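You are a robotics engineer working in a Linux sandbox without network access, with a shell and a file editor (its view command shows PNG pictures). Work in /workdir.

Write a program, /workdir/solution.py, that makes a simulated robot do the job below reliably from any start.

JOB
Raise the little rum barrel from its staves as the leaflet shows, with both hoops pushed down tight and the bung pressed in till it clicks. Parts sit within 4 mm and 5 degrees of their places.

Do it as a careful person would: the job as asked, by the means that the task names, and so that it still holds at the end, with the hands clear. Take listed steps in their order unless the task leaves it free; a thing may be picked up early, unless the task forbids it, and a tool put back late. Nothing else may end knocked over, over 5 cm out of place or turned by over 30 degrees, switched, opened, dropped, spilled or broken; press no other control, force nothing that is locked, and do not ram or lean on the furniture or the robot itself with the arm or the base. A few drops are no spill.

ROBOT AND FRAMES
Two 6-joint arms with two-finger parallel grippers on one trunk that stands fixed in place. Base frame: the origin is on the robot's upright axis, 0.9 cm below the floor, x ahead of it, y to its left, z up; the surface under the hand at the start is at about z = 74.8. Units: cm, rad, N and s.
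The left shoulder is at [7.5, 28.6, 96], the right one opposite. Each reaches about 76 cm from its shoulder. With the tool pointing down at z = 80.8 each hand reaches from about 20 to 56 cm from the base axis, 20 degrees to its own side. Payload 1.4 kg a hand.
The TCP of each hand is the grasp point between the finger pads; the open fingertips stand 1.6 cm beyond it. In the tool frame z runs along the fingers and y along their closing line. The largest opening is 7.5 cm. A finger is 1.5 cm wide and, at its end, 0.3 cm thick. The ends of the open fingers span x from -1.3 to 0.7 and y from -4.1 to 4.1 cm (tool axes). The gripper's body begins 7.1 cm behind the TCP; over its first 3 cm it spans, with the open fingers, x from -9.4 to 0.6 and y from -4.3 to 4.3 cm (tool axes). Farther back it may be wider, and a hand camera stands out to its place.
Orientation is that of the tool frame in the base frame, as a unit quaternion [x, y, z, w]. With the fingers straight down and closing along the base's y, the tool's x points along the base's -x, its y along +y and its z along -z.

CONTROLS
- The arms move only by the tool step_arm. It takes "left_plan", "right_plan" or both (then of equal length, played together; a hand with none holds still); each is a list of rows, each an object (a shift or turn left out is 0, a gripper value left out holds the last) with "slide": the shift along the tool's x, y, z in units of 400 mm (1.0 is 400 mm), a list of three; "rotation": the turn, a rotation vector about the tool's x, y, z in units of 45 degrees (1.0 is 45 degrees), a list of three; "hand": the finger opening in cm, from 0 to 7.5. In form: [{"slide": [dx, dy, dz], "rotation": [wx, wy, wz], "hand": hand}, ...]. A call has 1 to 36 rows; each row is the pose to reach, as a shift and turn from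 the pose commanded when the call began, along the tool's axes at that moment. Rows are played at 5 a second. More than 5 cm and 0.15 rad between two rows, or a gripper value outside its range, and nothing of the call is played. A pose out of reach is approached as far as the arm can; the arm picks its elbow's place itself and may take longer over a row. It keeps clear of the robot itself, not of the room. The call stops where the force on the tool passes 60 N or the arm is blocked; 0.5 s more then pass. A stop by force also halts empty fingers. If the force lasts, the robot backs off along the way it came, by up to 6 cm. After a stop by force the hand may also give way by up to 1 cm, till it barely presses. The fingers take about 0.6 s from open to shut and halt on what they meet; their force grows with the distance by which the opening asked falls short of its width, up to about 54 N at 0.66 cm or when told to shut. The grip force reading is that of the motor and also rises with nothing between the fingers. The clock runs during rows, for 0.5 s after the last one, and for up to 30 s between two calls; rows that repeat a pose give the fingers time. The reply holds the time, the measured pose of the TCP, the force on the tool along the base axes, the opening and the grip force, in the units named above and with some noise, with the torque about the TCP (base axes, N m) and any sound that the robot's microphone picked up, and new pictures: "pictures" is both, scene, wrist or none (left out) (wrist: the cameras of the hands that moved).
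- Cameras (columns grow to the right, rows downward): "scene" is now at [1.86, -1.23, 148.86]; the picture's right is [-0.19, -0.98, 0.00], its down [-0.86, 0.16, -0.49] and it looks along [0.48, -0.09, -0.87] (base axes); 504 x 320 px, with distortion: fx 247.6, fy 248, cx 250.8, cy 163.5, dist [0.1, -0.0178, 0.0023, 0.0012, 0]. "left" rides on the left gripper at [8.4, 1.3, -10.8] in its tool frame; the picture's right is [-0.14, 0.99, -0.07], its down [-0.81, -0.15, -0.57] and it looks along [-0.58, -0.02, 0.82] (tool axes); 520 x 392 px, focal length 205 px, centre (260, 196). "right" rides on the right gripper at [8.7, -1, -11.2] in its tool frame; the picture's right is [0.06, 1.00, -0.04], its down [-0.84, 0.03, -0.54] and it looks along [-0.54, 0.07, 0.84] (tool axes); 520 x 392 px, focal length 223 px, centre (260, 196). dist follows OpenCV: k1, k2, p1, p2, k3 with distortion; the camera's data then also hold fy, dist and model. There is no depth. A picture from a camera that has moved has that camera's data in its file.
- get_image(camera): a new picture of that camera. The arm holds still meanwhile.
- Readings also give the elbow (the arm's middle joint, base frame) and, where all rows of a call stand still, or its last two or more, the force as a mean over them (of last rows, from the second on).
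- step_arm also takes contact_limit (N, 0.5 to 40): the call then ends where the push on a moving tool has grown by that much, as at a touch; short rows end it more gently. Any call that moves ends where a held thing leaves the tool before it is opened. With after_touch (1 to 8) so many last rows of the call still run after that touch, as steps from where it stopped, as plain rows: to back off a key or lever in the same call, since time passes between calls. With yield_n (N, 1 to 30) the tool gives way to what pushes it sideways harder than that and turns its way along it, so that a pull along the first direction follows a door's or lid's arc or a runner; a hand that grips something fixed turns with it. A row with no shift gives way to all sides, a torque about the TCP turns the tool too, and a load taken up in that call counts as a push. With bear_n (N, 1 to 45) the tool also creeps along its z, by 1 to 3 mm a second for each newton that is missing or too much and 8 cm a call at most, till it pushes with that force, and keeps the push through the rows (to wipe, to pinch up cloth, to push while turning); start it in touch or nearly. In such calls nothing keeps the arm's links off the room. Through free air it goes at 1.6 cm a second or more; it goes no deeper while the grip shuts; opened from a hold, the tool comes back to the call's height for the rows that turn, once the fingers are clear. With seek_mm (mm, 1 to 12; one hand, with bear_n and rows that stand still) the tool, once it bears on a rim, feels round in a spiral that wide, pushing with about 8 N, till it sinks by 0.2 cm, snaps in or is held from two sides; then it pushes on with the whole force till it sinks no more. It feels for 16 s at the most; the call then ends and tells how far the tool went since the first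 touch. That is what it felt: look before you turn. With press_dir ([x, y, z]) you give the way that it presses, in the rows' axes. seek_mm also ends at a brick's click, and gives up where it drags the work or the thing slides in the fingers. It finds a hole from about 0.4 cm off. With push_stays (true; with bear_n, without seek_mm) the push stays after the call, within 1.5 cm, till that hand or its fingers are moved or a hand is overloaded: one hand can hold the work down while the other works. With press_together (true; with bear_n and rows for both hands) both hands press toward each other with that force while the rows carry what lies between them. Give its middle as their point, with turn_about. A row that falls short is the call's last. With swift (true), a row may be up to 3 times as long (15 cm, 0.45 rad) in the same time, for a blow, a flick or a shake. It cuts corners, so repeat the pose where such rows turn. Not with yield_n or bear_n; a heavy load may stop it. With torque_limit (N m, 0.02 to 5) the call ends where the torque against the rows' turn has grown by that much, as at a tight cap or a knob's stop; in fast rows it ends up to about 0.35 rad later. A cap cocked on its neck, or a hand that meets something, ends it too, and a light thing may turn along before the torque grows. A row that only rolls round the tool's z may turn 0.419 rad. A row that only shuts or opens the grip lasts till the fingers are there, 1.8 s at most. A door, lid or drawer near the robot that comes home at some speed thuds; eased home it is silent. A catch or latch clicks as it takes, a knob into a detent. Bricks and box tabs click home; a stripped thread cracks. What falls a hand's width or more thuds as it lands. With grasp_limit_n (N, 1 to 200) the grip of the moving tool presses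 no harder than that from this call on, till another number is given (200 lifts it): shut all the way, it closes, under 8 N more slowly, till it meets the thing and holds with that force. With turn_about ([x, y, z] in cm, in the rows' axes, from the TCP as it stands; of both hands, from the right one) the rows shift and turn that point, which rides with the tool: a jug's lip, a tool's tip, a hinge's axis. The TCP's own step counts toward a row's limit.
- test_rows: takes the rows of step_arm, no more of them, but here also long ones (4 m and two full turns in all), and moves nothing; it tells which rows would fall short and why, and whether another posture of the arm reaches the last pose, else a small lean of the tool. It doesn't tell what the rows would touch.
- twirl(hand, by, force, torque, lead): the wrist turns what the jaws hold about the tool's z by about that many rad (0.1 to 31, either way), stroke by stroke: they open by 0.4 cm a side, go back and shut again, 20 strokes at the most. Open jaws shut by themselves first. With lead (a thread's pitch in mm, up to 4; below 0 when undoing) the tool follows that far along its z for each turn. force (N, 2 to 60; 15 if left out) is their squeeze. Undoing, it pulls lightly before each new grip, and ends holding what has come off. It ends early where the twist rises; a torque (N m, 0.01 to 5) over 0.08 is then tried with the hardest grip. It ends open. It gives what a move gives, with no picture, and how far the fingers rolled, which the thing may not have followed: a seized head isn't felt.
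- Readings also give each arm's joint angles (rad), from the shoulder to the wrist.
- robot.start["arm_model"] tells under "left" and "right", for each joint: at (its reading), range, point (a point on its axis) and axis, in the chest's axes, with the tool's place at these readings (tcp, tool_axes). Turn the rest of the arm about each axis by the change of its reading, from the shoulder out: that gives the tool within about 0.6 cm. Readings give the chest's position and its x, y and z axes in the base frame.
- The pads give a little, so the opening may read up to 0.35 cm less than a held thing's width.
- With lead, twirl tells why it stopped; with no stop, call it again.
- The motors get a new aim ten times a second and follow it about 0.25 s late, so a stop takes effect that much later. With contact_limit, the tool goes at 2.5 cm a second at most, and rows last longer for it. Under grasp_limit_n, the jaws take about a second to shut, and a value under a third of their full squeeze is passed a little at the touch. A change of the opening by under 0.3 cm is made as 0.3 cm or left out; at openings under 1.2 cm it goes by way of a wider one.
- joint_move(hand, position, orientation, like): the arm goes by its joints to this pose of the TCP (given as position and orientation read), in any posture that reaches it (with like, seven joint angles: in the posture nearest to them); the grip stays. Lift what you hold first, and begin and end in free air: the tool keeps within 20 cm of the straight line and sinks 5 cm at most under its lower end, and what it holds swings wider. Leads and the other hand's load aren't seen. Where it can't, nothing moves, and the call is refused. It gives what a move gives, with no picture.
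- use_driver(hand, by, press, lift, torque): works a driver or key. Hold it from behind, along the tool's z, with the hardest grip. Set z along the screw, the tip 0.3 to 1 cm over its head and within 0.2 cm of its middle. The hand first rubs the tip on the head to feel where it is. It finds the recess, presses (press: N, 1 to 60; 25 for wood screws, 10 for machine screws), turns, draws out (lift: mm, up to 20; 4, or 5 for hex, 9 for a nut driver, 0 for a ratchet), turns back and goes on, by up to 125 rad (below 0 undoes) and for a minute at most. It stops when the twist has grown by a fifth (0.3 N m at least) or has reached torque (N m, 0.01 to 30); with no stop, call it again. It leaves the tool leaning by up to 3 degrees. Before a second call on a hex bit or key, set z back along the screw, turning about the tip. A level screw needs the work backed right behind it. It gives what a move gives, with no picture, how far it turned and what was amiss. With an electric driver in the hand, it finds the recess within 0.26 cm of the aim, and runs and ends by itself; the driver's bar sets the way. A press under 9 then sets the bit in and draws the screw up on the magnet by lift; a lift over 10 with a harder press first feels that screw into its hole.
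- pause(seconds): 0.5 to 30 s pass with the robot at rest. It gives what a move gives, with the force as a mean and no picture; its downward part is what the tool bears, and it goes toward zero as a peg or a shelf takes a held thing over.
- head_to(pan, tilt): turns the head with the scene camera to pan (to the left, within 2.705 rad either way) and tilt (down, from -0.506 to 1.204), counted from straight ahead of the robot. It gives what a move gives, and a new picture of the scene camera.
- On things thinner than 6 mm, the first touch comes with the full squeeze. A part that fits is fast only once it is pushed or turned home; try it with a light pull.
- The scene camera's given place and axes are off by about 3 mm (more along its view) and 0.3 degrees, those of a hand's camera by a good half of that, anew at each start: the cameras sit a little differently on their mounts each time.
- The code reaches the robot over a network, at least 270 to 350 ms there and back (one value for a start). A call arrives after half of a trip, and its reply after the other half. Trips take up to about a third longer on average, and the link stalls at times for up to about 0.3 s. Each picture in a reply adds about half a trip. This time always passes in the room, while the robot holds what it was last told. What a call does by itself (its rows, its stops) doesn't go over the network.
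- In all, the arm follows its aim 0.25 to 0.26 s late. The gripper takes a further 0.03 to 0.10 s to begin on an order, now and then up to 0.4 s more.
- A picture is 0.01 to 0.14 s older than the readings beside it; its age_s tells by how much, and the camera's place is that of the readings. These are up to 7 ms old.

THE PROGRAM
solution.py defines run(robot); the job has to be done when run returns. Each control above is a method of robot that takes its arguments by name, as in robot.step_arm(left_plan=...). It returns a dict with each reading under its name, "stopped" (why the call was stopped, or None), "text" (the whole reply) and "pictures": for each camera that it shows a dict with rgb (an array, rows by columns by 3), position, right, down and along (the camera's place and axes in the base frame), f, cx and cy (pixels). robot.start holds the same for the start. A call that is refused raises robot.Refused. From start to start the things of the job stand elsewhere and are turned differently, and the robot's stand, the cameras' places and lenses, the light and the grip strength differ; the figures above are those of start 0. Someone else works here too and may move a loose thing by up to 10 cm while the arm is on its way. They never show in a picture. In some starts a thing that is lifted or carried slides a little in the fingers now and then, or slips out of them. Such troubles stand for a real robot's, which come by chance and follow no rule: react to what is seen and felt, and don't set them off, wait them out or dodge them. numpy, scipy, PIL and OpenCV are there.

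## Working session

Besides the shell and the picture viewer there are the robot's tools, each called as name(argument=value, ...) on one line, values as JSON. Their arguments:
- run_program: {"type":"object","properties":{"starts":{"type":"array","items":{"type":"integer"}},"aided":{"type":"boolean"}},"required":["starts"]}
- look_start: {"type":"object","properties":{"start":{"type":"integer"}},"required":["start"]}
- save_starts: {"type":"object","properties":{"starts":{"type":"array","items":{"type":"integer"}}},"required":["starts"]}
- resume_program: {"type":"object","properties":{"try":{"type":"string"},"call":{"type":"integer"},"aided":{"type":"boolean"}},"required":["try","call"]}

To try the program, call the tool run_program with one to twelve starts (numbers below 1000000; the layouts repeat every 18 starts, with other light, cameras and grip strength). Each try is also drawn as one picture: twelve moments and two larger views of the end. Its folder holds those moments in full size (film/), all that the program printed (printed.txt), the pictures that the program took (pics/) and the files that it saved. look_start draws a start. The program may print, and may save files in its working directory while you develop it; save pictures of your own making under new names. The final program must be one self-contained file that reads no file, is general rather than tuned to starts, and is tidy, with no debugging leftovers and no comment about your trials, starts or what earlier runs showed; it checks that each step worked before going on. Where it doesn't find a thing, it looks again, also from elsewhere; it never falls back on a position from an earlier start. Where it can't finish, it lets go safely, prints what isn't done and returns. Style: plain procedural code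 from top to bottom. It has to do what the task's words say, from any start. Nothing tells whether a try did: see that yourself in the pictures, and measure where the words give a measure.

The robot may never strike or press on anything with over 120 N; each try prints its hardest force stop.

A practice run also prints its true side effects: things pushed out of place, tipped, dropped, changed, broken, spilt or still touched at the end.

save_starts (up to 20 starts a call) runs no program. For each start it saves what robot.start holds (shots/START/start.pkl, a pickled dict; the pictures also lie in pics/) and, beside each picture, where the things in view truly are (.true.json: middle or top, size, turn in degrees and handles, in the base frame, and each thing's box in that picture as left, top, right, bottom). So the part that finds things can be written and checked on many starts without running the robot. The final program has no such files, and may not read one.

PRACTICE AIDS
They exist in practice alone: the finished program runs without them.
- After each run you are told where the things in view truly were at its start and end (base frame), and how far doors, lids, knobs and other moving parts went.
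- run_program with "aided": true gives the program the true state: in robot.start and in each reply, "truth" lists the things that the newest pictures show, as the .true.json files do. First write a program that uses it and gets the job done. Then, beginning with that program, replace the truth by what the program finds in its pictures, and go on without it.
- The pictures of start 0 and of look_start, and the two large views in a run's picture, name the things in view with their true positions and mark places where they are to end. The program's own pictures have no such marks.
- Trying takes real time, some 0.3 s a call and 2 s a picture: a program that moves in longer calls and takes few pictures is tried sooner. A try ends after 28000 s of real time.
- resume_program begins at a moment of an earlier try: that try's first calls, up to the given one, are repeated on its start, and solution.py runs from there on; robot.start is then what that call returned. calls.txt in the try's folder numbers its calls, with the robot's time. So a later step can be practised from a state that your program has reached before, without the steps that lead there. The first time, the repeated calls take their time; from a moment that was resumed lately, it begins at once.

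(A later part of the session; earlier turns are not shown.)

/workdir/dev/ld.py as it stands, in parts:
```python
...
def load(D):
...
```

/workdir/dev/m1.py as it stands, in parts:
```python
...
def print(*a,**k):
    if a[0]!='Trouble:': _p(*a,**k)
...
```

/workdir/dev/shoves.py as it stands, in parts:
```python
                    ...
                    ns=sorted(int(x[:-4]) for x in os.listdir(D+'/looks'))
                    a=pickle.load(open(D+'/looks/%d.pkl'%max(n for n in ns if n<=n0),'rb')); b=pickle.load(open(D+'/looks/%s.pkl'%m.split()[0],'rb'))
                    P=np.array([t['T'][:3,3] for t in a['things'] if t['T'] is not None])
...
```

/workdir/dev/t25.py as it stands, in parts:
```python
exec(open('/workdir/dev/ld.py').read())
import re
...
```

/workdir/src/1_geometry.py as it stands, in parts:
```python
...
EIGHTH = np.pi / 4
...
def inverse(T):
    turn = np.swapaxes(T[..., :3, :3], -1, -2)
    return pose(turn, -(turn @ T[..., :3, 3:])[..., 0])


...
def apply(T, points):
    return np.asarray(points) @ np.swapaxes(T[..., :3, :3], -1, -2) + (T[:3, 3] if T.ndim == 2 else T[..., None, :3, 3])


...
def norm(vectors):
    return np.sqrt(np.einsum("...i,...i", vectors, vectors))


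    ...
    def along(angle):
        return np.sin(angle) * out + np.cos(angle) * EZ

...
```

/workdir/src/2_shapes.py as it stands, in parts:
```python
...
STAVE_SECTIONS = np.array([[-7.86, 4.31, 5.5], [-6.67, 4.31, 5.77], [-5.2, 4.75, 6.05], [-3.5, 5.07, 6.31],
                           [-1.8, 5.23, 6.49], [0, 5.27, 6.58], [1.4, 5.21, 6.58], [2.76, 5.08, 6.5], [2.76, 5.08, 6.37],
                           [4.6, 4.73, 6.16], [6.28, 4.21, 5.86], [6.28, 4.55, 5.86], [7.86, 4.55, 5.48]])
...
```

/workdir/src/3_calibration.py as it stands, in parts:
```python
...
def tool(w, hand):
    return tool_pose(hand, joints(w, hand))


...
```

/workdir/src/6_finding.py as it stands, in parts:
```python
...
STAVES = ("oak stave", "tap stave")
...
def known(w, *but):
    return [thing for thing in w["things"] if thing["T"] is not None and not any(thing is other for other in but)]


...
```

```bash
cd /workdir && cat > dev/takes2.py <<'E'
import glob,re,sys,numpy as np,collections
R=collections.defaultdict(list)
for f in sorted(sum([glob.glob('/workdir/runs/%s*/log.txt'%a) for a in sys.argv[1:]],[])):
    L=open(f).read().split('\n')
    for i,l in enumerate(L):
        if re.match(r'\d+ take (oak|tap)',l):
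            out='?'
            for m in L[i+1:i+80]:
                if 'TROUBLE' in m and 'set_fingers' not in m: out=re.search('stayed|missed|slipped|not where|stopped|reach|free way|held up|$',m).group(0); break
                if 'SNAP held' in m: out='ok'; break
            A=[np.array(a.split(),float) for a in re.findall(r'\[([^]]*)\]',l)]; pos,_,g,z=A; op=float(l.split()[-1])
            kind='scoop side' if op==6.0 else 'scoop end' if op==7.4 else 'face' if op<4.5 else 'edge'
            if kind!='face': kind+=' hollow up' if z[0]>0 else ' hollow down'
            if kind.startswith('edge'): kind+=' far' if pos[0]>58 else ' near'
            R[kind].append((out,f.split('/')[-2][1:3]+'_'+f.split('start')[1].split('/')[0]+':'+l.split()[0]))
for k,v in sorted(R.items()):
    print(k,len(v),dict(collections.Counter(o for o,_ in v)))
    print('     ',*['%s(%s)'%(b,a) for a,b in v if a!='ok'])
E
python3 dev/takes2.py 040 041 044; python3 dev/lk.py 44_79 3 0.9 533 535 804 806 654 795
```

```text
edge hollow down far 5 {'ok': 4, 'stayed': 1}
      40_37:1139(stayed)
edge hollow down near 36 {'ok': 33, 'not where': 1, 'stopped': 1, 'slipped': 1}
      41_59:222(not where) 41_63:166(stopped) 44_78:86(slipped)
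edge hollow up far 24 {'ok': 20, 'stayed': 3, 'slipped': 1}
      40_46:425(stayed) 41_58:718(slipped) 44_79:528(stayed) 44_79:801(stayed)
edge hollow up near 129 {'ok': 110, 'not where': 4, 'stayed': 5, 'missed': 1, 'stopped': 4, 'slipped': 5}
      40_42:418(not where) 40_47:700(stayed) 40_50:38(missed) 40_50:52(not where) 41_54:38(not where) 41_59:562(stopped) 41_59:771(stopped) 41_59:1162(stopped) 41_59:1281(stopped) 41_63:843(slipped) 41_69:733(slipped) 41_70:630(not where) 44_76:514(slipped) 44_76:670(slipped) 44_76:751(slipped) 44_76:980(stayed) 44_89:601(stayed) 44_89:615(stayed) 44_89:854(stayed)
face 32 {'ok': 32}
     
scoop end hollow up 18 {'ok': 17, 'stayed': 1}
      41_69:721(stayed)
scoop side hollow down 10 {'ok': 2, 'not where': 8}
      41_66:147(not where) 41_66:219(not where) 41_66:288(not where) 41_66:357(not where) 41_66:427(not where) 41_66:496(not where) 41_66:565(not where) 41_66:637(not where)
scoop side hollow up 60 {'ok': 31, 'missed': 18, 'not where': 8, 'stayed': 1, 'slipped': 2}
      40_43:530(missed) 40_43:545(not where) 40_47:714(missed) 40_49:680(stayed) 40_50:885(missed) 40_50:900(not where) 40_50:971(missed) 40_50:986(not where) 41_59:909(missed) 41_59:924(not where) 41_63:1107(missed) 41_63:1122(not where) 41_70:615(missed) 44_72:180(missed) 44_72:195(not where) 44_76:992(missed) 44_76:1321(missed) 44_79:647(slipped) 44_79:727(missed) 44_79:788(missed) 44_79:856(missed) 44_79:996(missed) 44_79:1009(missed) 44_80:54(missed) 44_80:172(not where) 44_84:755(slipped) 44_84:838(missed) 44_86:769(missed) 44_86:786(not where)
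```

View /workdir/pics/m.png

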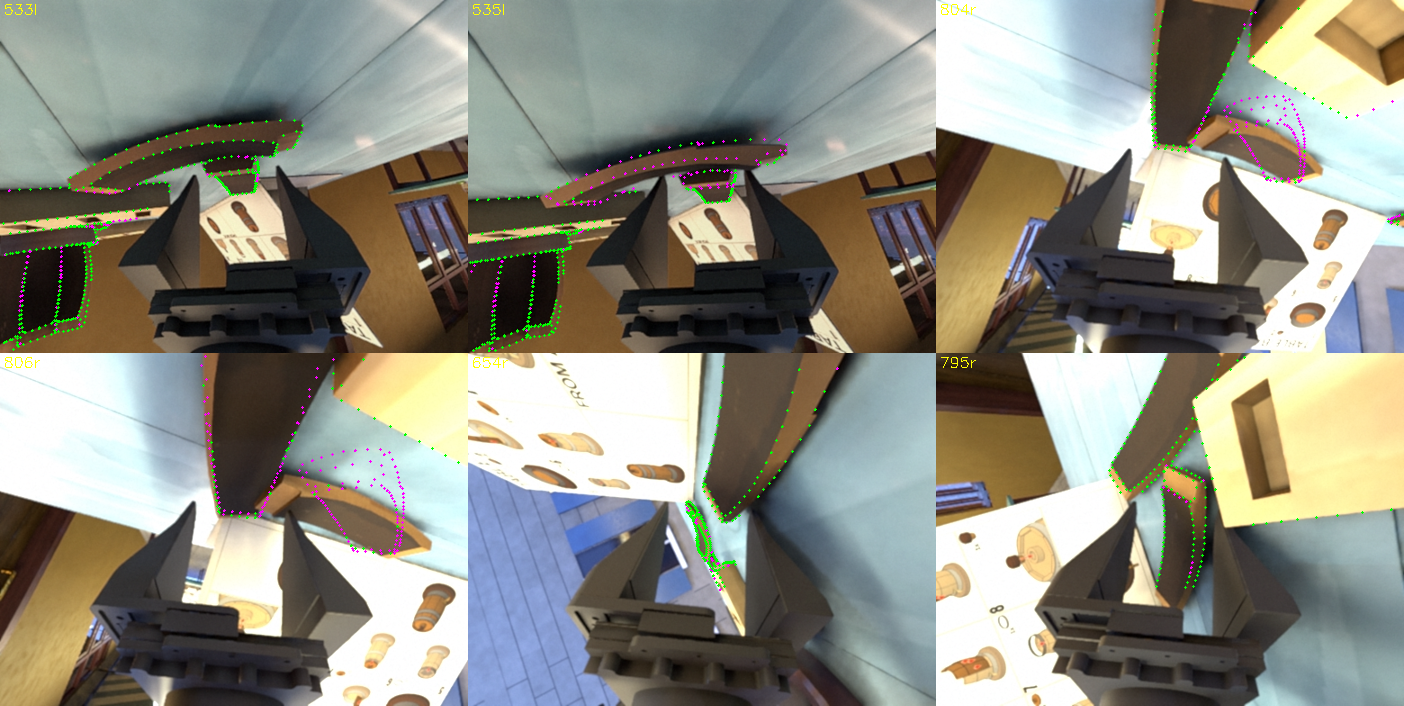

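```bash
cd /workdir && cat > dev/takes3.py <<'E'
exec(open('/workdir/dev/ld.py').read())
import re
rows=[]
for f in sorted(sum([glob.glob('/workdir/runs/%s*/log.txt'%a) for a in sys.argv[1:]],[])):
    L=open(f).read().split('\n'); D=os.path.dirname(f)
    for i,l in enumerate(L):
        if re.match(r'\d+ take (oak|tap)',l) and l.endswith('6.00'):
            out='?'; n=None; op=None; ft=None
            for m in L[i+1:i+80]:
                if ' look ' in m and op is None: n=int(m.split()[0])
                if ' op ' in m and op is None and float(m.split(' op ')[1].split()[0])<3 and n: op=float(m.split(' op ')[1].split()[0])
                elif ' op ' in m and op is None: ft=np.array(re.search(r'\[([^]]*)\]',m).group(1).split(),float)
                if 'TROUBLE' in m and 'set_fingers' not in m: out=re.search('stayed|missed|slipped|not where|stopped|reach|free way|held up|$',m).group(0); break
                if 'SNAP held' in m: out='ok'; break
            if out not in('ok','missed','slipped'): continue
            w=pickle.load(open(D+'/looks/%d.pkl'%n,'rb')); A=[np.array(a.split(),float) for a in re.findall(r'\[([^]]*)\]',l)]; h='left' if ' left ' in l else 'right'
            t=min([t for t in known(w) if t['kind'] in STAVES],key=lambda t:norm(t['T'][:3,3]-A[0])); T=tool(w,h)
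            tips=apply(T,[[x,y,1.6] for y in(-3,3) for x in(-.6,.55)]); low=tips[np.argsort(tips[:,2])[:2]]; loc=apply(inverse(t['T']),low.mean(0))
            rim=apply(t['T'],w['size']*np.array([np.interp(loc[2]/w['size'],STAVE_SECTIONS[:,0],STAVE_SECTIONS[:,2])*np.cos(EIGHTH/2)-6,np.sign(loc[1])*2.3,loc[2]/w['size']]))
            zs=(inverse(t['T'])@T)[:3,2]
            rows.append((out,'%-7s %s:%s size %.2f z %5.1f tilt %.2f closing_z %.2f along(out+) %5.2f tip h %.2f/%.2f rim h %.2f slide %.1f dz %.2f op %s'%(out,D[-10:].replace('start',''),l.split()[0],w['size'],loc[2]/w['size'],-np.arcsin(T[2,2]),abs(T[2,1]),zs[2]*np.sign(loc[2]),*(low[:,2]-w['table']),rim[2]-w['table'],norm((ft-T[:3,3])[:2]),(ft-T[:3,3])[2],op)))
for r in sorted(rows): print(r[1])
E
python3 dev/takes3.py 040 041 044
```

```text
missed  40_43:530 size 0.95 z  -6.4 tilt 0.85 closing_z 0.65 along(out+)  0.10 tip h 0.31/0.41 rim h 1.13 slide 1.3 dz -0.01 op 0.0
missed  40_47:714 size 0.99 z  -6.5 tilt 0.69 closing_z 0.66 along(out+) -0.56 tip h 0.33/0.80 rim h 1.29 slide 1.2 dz 0.01 op 0.0
missed  40_50:885 size 1.07 z   3.9 tilt 0.93 closing_z 0.58 along(out+) -0.24 tip h 0.58/0.72 rim h 1.55 slide 1.6 dz -0.07 op 0.0
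missed  40_50:971 size 1.07 z   6.2 tilt 0.76 closing_z 0.73 along(out+) -0.10 tip h 0.57/0.58 rim h 1.44 slide 1.3 dz -0.22 op 0.0
missed  41_59:909 size 1.05 z  -6.3 tilt 0.64 closing_z 0.70 along(out+) -0.57 tip h 0.65/1.10 rim h 1.55 slide 1.6 dz -0.16 op 0.0
missed  41_63:1107 size 0.99 z  -6.6 tilt 0.63 closing_z 0.80 along(out+) -0.24 tip h 0.30/0.43 rim h 1.44 slide 2.1 dz -0.06 op 0.0
missed  41_70:615 size 0.99 z  -3.0 tilt 0.50 closing_z 0.87 along(out+)  0.10 tip h 0.20/0.27 rim h 0.84 slide 2.0 dz 0.00 op 0.0
missed  44_72:180 size 1.07 z  -6.6 tilt 0.45 closing_z 0.90 along(out+)  0.10 tip h 0.37/0.44 rim h 1.21 slide 1.9 dz 0.03 op 0.0
missed  44_76:1321 size 0.94 z  -6.4 tilt 0.49 closing_z 0.79 along(out+) -0.56 tip h 0.15/0.60 rim h 0.77 slide 1.2 dz -0.07 op 0.0
missed  44_76:992 size 0.94 z  -6.6 tilt 0.80 closing_z 0.69 along(out+)  0.10 tip h -0.03/-0.01 rim h 0.78 slide 1.6 dz 0.04 op 0.0
missed  44_79:1009 size 0.96 z  -6.5 tilt 0.64 closing_z 0.80 along(out+)  0.10 tip h 0.59/0.67 rim h 1.40 slide 2.1 dz -0.16 op 0.0
missed  44_79:727 size 0.96 z  -5.6 tilt 0.77 closing_z 0.69 along(out+)  0.25 tip h 0.22/0.44 rim h 1.17 slide 1.7 dz -0.09 op 0.0
missed  44_79:788 size 0.96 z   5.0 tilt 0.79 closing_z 0.69 along(out+)  0.10 tip h 0.27/0.41 rim h 1.21 slide 1.7 dz -0.07 op 0.0
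missed  44_79:856 size 0.96 z  -5.2 tilt 0.60 closing_z 0.82 along(out+) -0.26 tip h 0.65/0.78 rim h 0.80 slide 1.3 dz -0.05 op 0.0
missed  44_79:996 size 0.96 z  -6.4 tilt 0.50 closing_z 0.87 along(out+)  0.11 tip h 0.37/0.45 rim h 1.33 slide 2.3 dz -0.04 op 0.0
missed  44_80:54 size 0.97 z  -6.5 tilt 0.75 closing_z 0.70 along(out+) -0.25 tip h 0.22/0.48 rim h 0.97 slide 1.4 dz -0.04 op 0.0
missed  44_84:838 size 0.94 z   6.1 tilt 0.34 closing_z 0.90 along(out+)  0.57 tip h 0.33/0.67 rim h 0.93 slide 1.5 dz -0.09 op 0.57
missed  44_86:769 size 1.07 z   3.9 tilt 0.79 closing_z 0.70 along(out+) -0.25 tip h 0.80/0.91 rim h 1.58 slide 1.4 dz -0.13 op 0.0
ok      40_42:865 size 1.02 z  -6.6 tilt 0.80 closing_z 0.67 along(out+)  0.25 tip h 0.29/0.52 rim h 1.37 slide 1.3 dz -0.05 op 1.18
ok      40_43:610 size 0.95 z  -6.5 tilt 0.75 closing_z 0.73 along(out+)  0.10 tip h 0.20/0.30 rim h 0.98 slide 1.3 dz 0.06 op 0.88
ok      40_43:699 size 0.95 z  -6.4 tilt 0.73 closing_z 0.73 along(out+) -0.25 tip h 0.26/0.45 rim h 0.89 slide 1.1 dz -0.09 op 0.97
ok      40_47:127 size 0.99 z  -6.5 tilt 0.43 closing_z 0.87 along(out+) -0.56 tip h 0.37/0.66 rim h 1.47 slide 2.1 dz 0.13 op 0.9
ok      40_47:771 size 0.99 z  -6.5 tilt 0.43 closing_z 0.90 along(out+)  0.24 tip h 0.50/0.64 rim h 1.09 slide 1.5 dz -0.13 op 1.3
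ok      40_47:847 size 0.99 z   5.9 tilt 0.44 closing_z 0.90 along(out+) -0.25 tip h 0.56/0.63 rim h 1.15 slide 1.7 dz -0.25 op 1.4
ok      40_47:976 size 0.99 z  -6.3 tilt 0.50 closing_z 0.87 along(out+)  0.25 tip h 0.30/0.41 rim h 1.21 slide 2.3 dz 0.12 op 1.22
ok      40_49:692 size 0.98 z   6.1 tilt 0.49 closing_z 0.88 along(out+)  0.25 tip h 0.22/0.34 rim h 0.99 slide 2.3 dz 0.04 op 0.89
ok      40_49:814 size 0.98 z  -6.4 tilt 0.70 closing_z 0.76 along(out+) -0.10 tip h -0.01/0.04 rim h 0.97 slide 1.8 dz 0.01 op 1.0
ok      40_50:1053 size 1.07 z  -6.4 tilt 0.48 closing_z 0.88 along(out+) -0.25 tip h 0.63/0.80 rim h 1.45 slide 2.2 dz -0.07 op 1.1
ok      41_57:554 size 1.00 z  -6.5 tilt 0.65 closing_z 0.80 along(out+) -0.09 tip h 0.55/0.60 rim h 1.50 slide 2.2 dz -0.22 op 1.36
ok      41_59:775 size 1.05 z   4.1 tilt 0.61 closing_z 0.80 along(out+) -0.10 tip h 1.69/1.91 rim h 2.54 slide 1.7 dz -0.06 op 1.25
ok      41_62:199 size 0.97 z  -2.0 tilt 1.10 closing_z 0.45 along(out+)  0.10 tip h 2.98/3.08 rim h 3.75 slide 2.1 dz -0.28 op 0.72
ok      41_62:744 size 0.97 z   6.1 tilt 0.42 closing_z 0.85 along(out+)  0.26 tip h 2.00/2.38 rim h 3.03 slide 2.4 dz -0.03 op 1.38
ok      41_62:851 size 0.97 z   5.9 tilt 0.49 closing_z 0.88 along(out+)  0.10 tip h 0.30/0.34 rim h 1.04 slide 2.2 dz -0.15 op 1.45
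ok      41_63:1188 size 0.99 z  -6.5 tilt 0.47 closing_z 0.89 along(out+) -0.25 tip h 0.37/0.48 rim h 1.47 slide 2.3 dz 0.04 op 1.22
ok      41_63:919 size 0.99 z  -6.4 tilt 0.57 closing_z 0.84 along(out+)  0.10 tip h 0.36/0.36 rim h 1.18 slide 1.6 dz -0.11 op 1.01
ok      41_69:911 size 0.99 z  -4.9 tilt 0.68 closing_z 0.76 along(out+)  0.24 tip h 0.34/0.53 rim h 1.11 slide 1.6 dz 0.18 op 0.98
ok      41_70:406 size 0.99 z  -6.4 tilt 0.77 closing_z 0.70 along(out+) -0.25 tip h 0.55/0.73 rim h 1.49 slide 1.5 dz -0.32 op 1.22
ok      44_72:1022 size 1.07 z  -6.4 tilt 0.57 closing_z 0.82 along(out+)  0.25 tip h 0.71/0.89 rim h 1.25 slide 1.3 dz -0.12 op 1.09
ok      44_72:747 size 1.07 z  -6.6 tilt 0.62 closing_z 0.80 along(out+)  0.25 tip h 0.74/0.94 rim h 1.71 slide 2.1 dz 0.05 op 1.3
ok      44_74:876 size 1.02 z  -6.5 tilt 0.50 closing_z 0.87 along(out+)  0.25 tip h 0.43/0.49 rim h 1.09 slide 2.3 dz -0.02 op 1.36
ok      44_76:1244 size 0.94 z  -6.6 tilt 0.50 closing_z 0.87 along(out+)  0.25 tip h 0.13/0.20 rim h 0.75 slide 2.0 dz -0.10 op 1.08
ok      44_78:782 size 1.02 z  -6.7 tilt 0.43 closing_z 0.90 along(out+)  0.25 tip h 0.40/0.55 rim h 1.21 slide 1.9 dz -0.03 op 1.26
ok      44_80:119 size 0.97 z  -6.5 tilt 0.42 closing_z 0.90 along(out+)  0.25 tip h 0.77/0.93 rim h 1.14 slide 1.4 dz -0.26 op 1.19
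ok      44_80:321 size 0.97 z   6.1 tilt 0.57 closing_z 0.82 along(out+)  0.25 tip h 0.43/0.65 rim h 1.08 slide 1.4 dz -0.08 op 1.33
ok      44_83:755 size 0.99 z  -6.4 tilt 0.70 closing_z 0.76 along(out+)  0.10 tip h 0.28/0.37 rim h 1.20 slide 1.8 dz -0.13 op 1.19
ok      44_84:103 size 0.94 z   0.6 tilt 0.50 closing_z 0.87 along(out+) -0.10 tip h 2.56/2.59 rim h 1.54 slide 0.1 dz -0.09 op 0.0
ok      44_84:898 size 0.94 z  -6.6 tilt 0.50 closing_z 0.88 along(out+)  0.10 tip h 0.13/0.21 rim h 1.31 slide 2.2 dz 0.15 op 1.16
ok      44_85:609 size 0.98 z  -6.8 tilt 0.66 closing_z 0.78 along(out+) -0.24 tip h 0.68/0.83 rim h 1.29 slide 1.7 dz -0.15 op 1.07
ok      44_85:720 size 0.98 z   6.0 tilt 0.39 closing_z 0.92 along(out+) -0.25 tip h 0.30/0.43 rim h 0.84 slide 2.0 dz 0.18 op 1.41
ok      44_86:601 size 1.07 z  -5.5 tilt 0.43 closing_z 0.90 along(out+) -0.25 tip h 1.62/1.78 rim h 2.57 slide 2.3 dz -0.01 op 1.23
ok      44_86:859 size 1.07 z  -4.4 tilt 0.50 closing_z 0.88 along(out+)  0.10 tip h 0.74/0.81 rim h 1.44 slide 2.1 dz -0.28 op 0.93
slipped 44_79:647 size 0.95 z  -6.5 tilt 0.44 closing_z 0.85 along(out+)  0.56 tip h 0.26/0.61 rim h 1.15 slide 1.9 dz -0.00 op 0.74
slipped 44_84:755 size 0.94 z  -6.5 tilt 0.35 closing_z 0.90 along(out+)  0.56 tip h 0.18/0.48 rim h 0.86 slide 1.4 dz -0.01 op 0.78
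```

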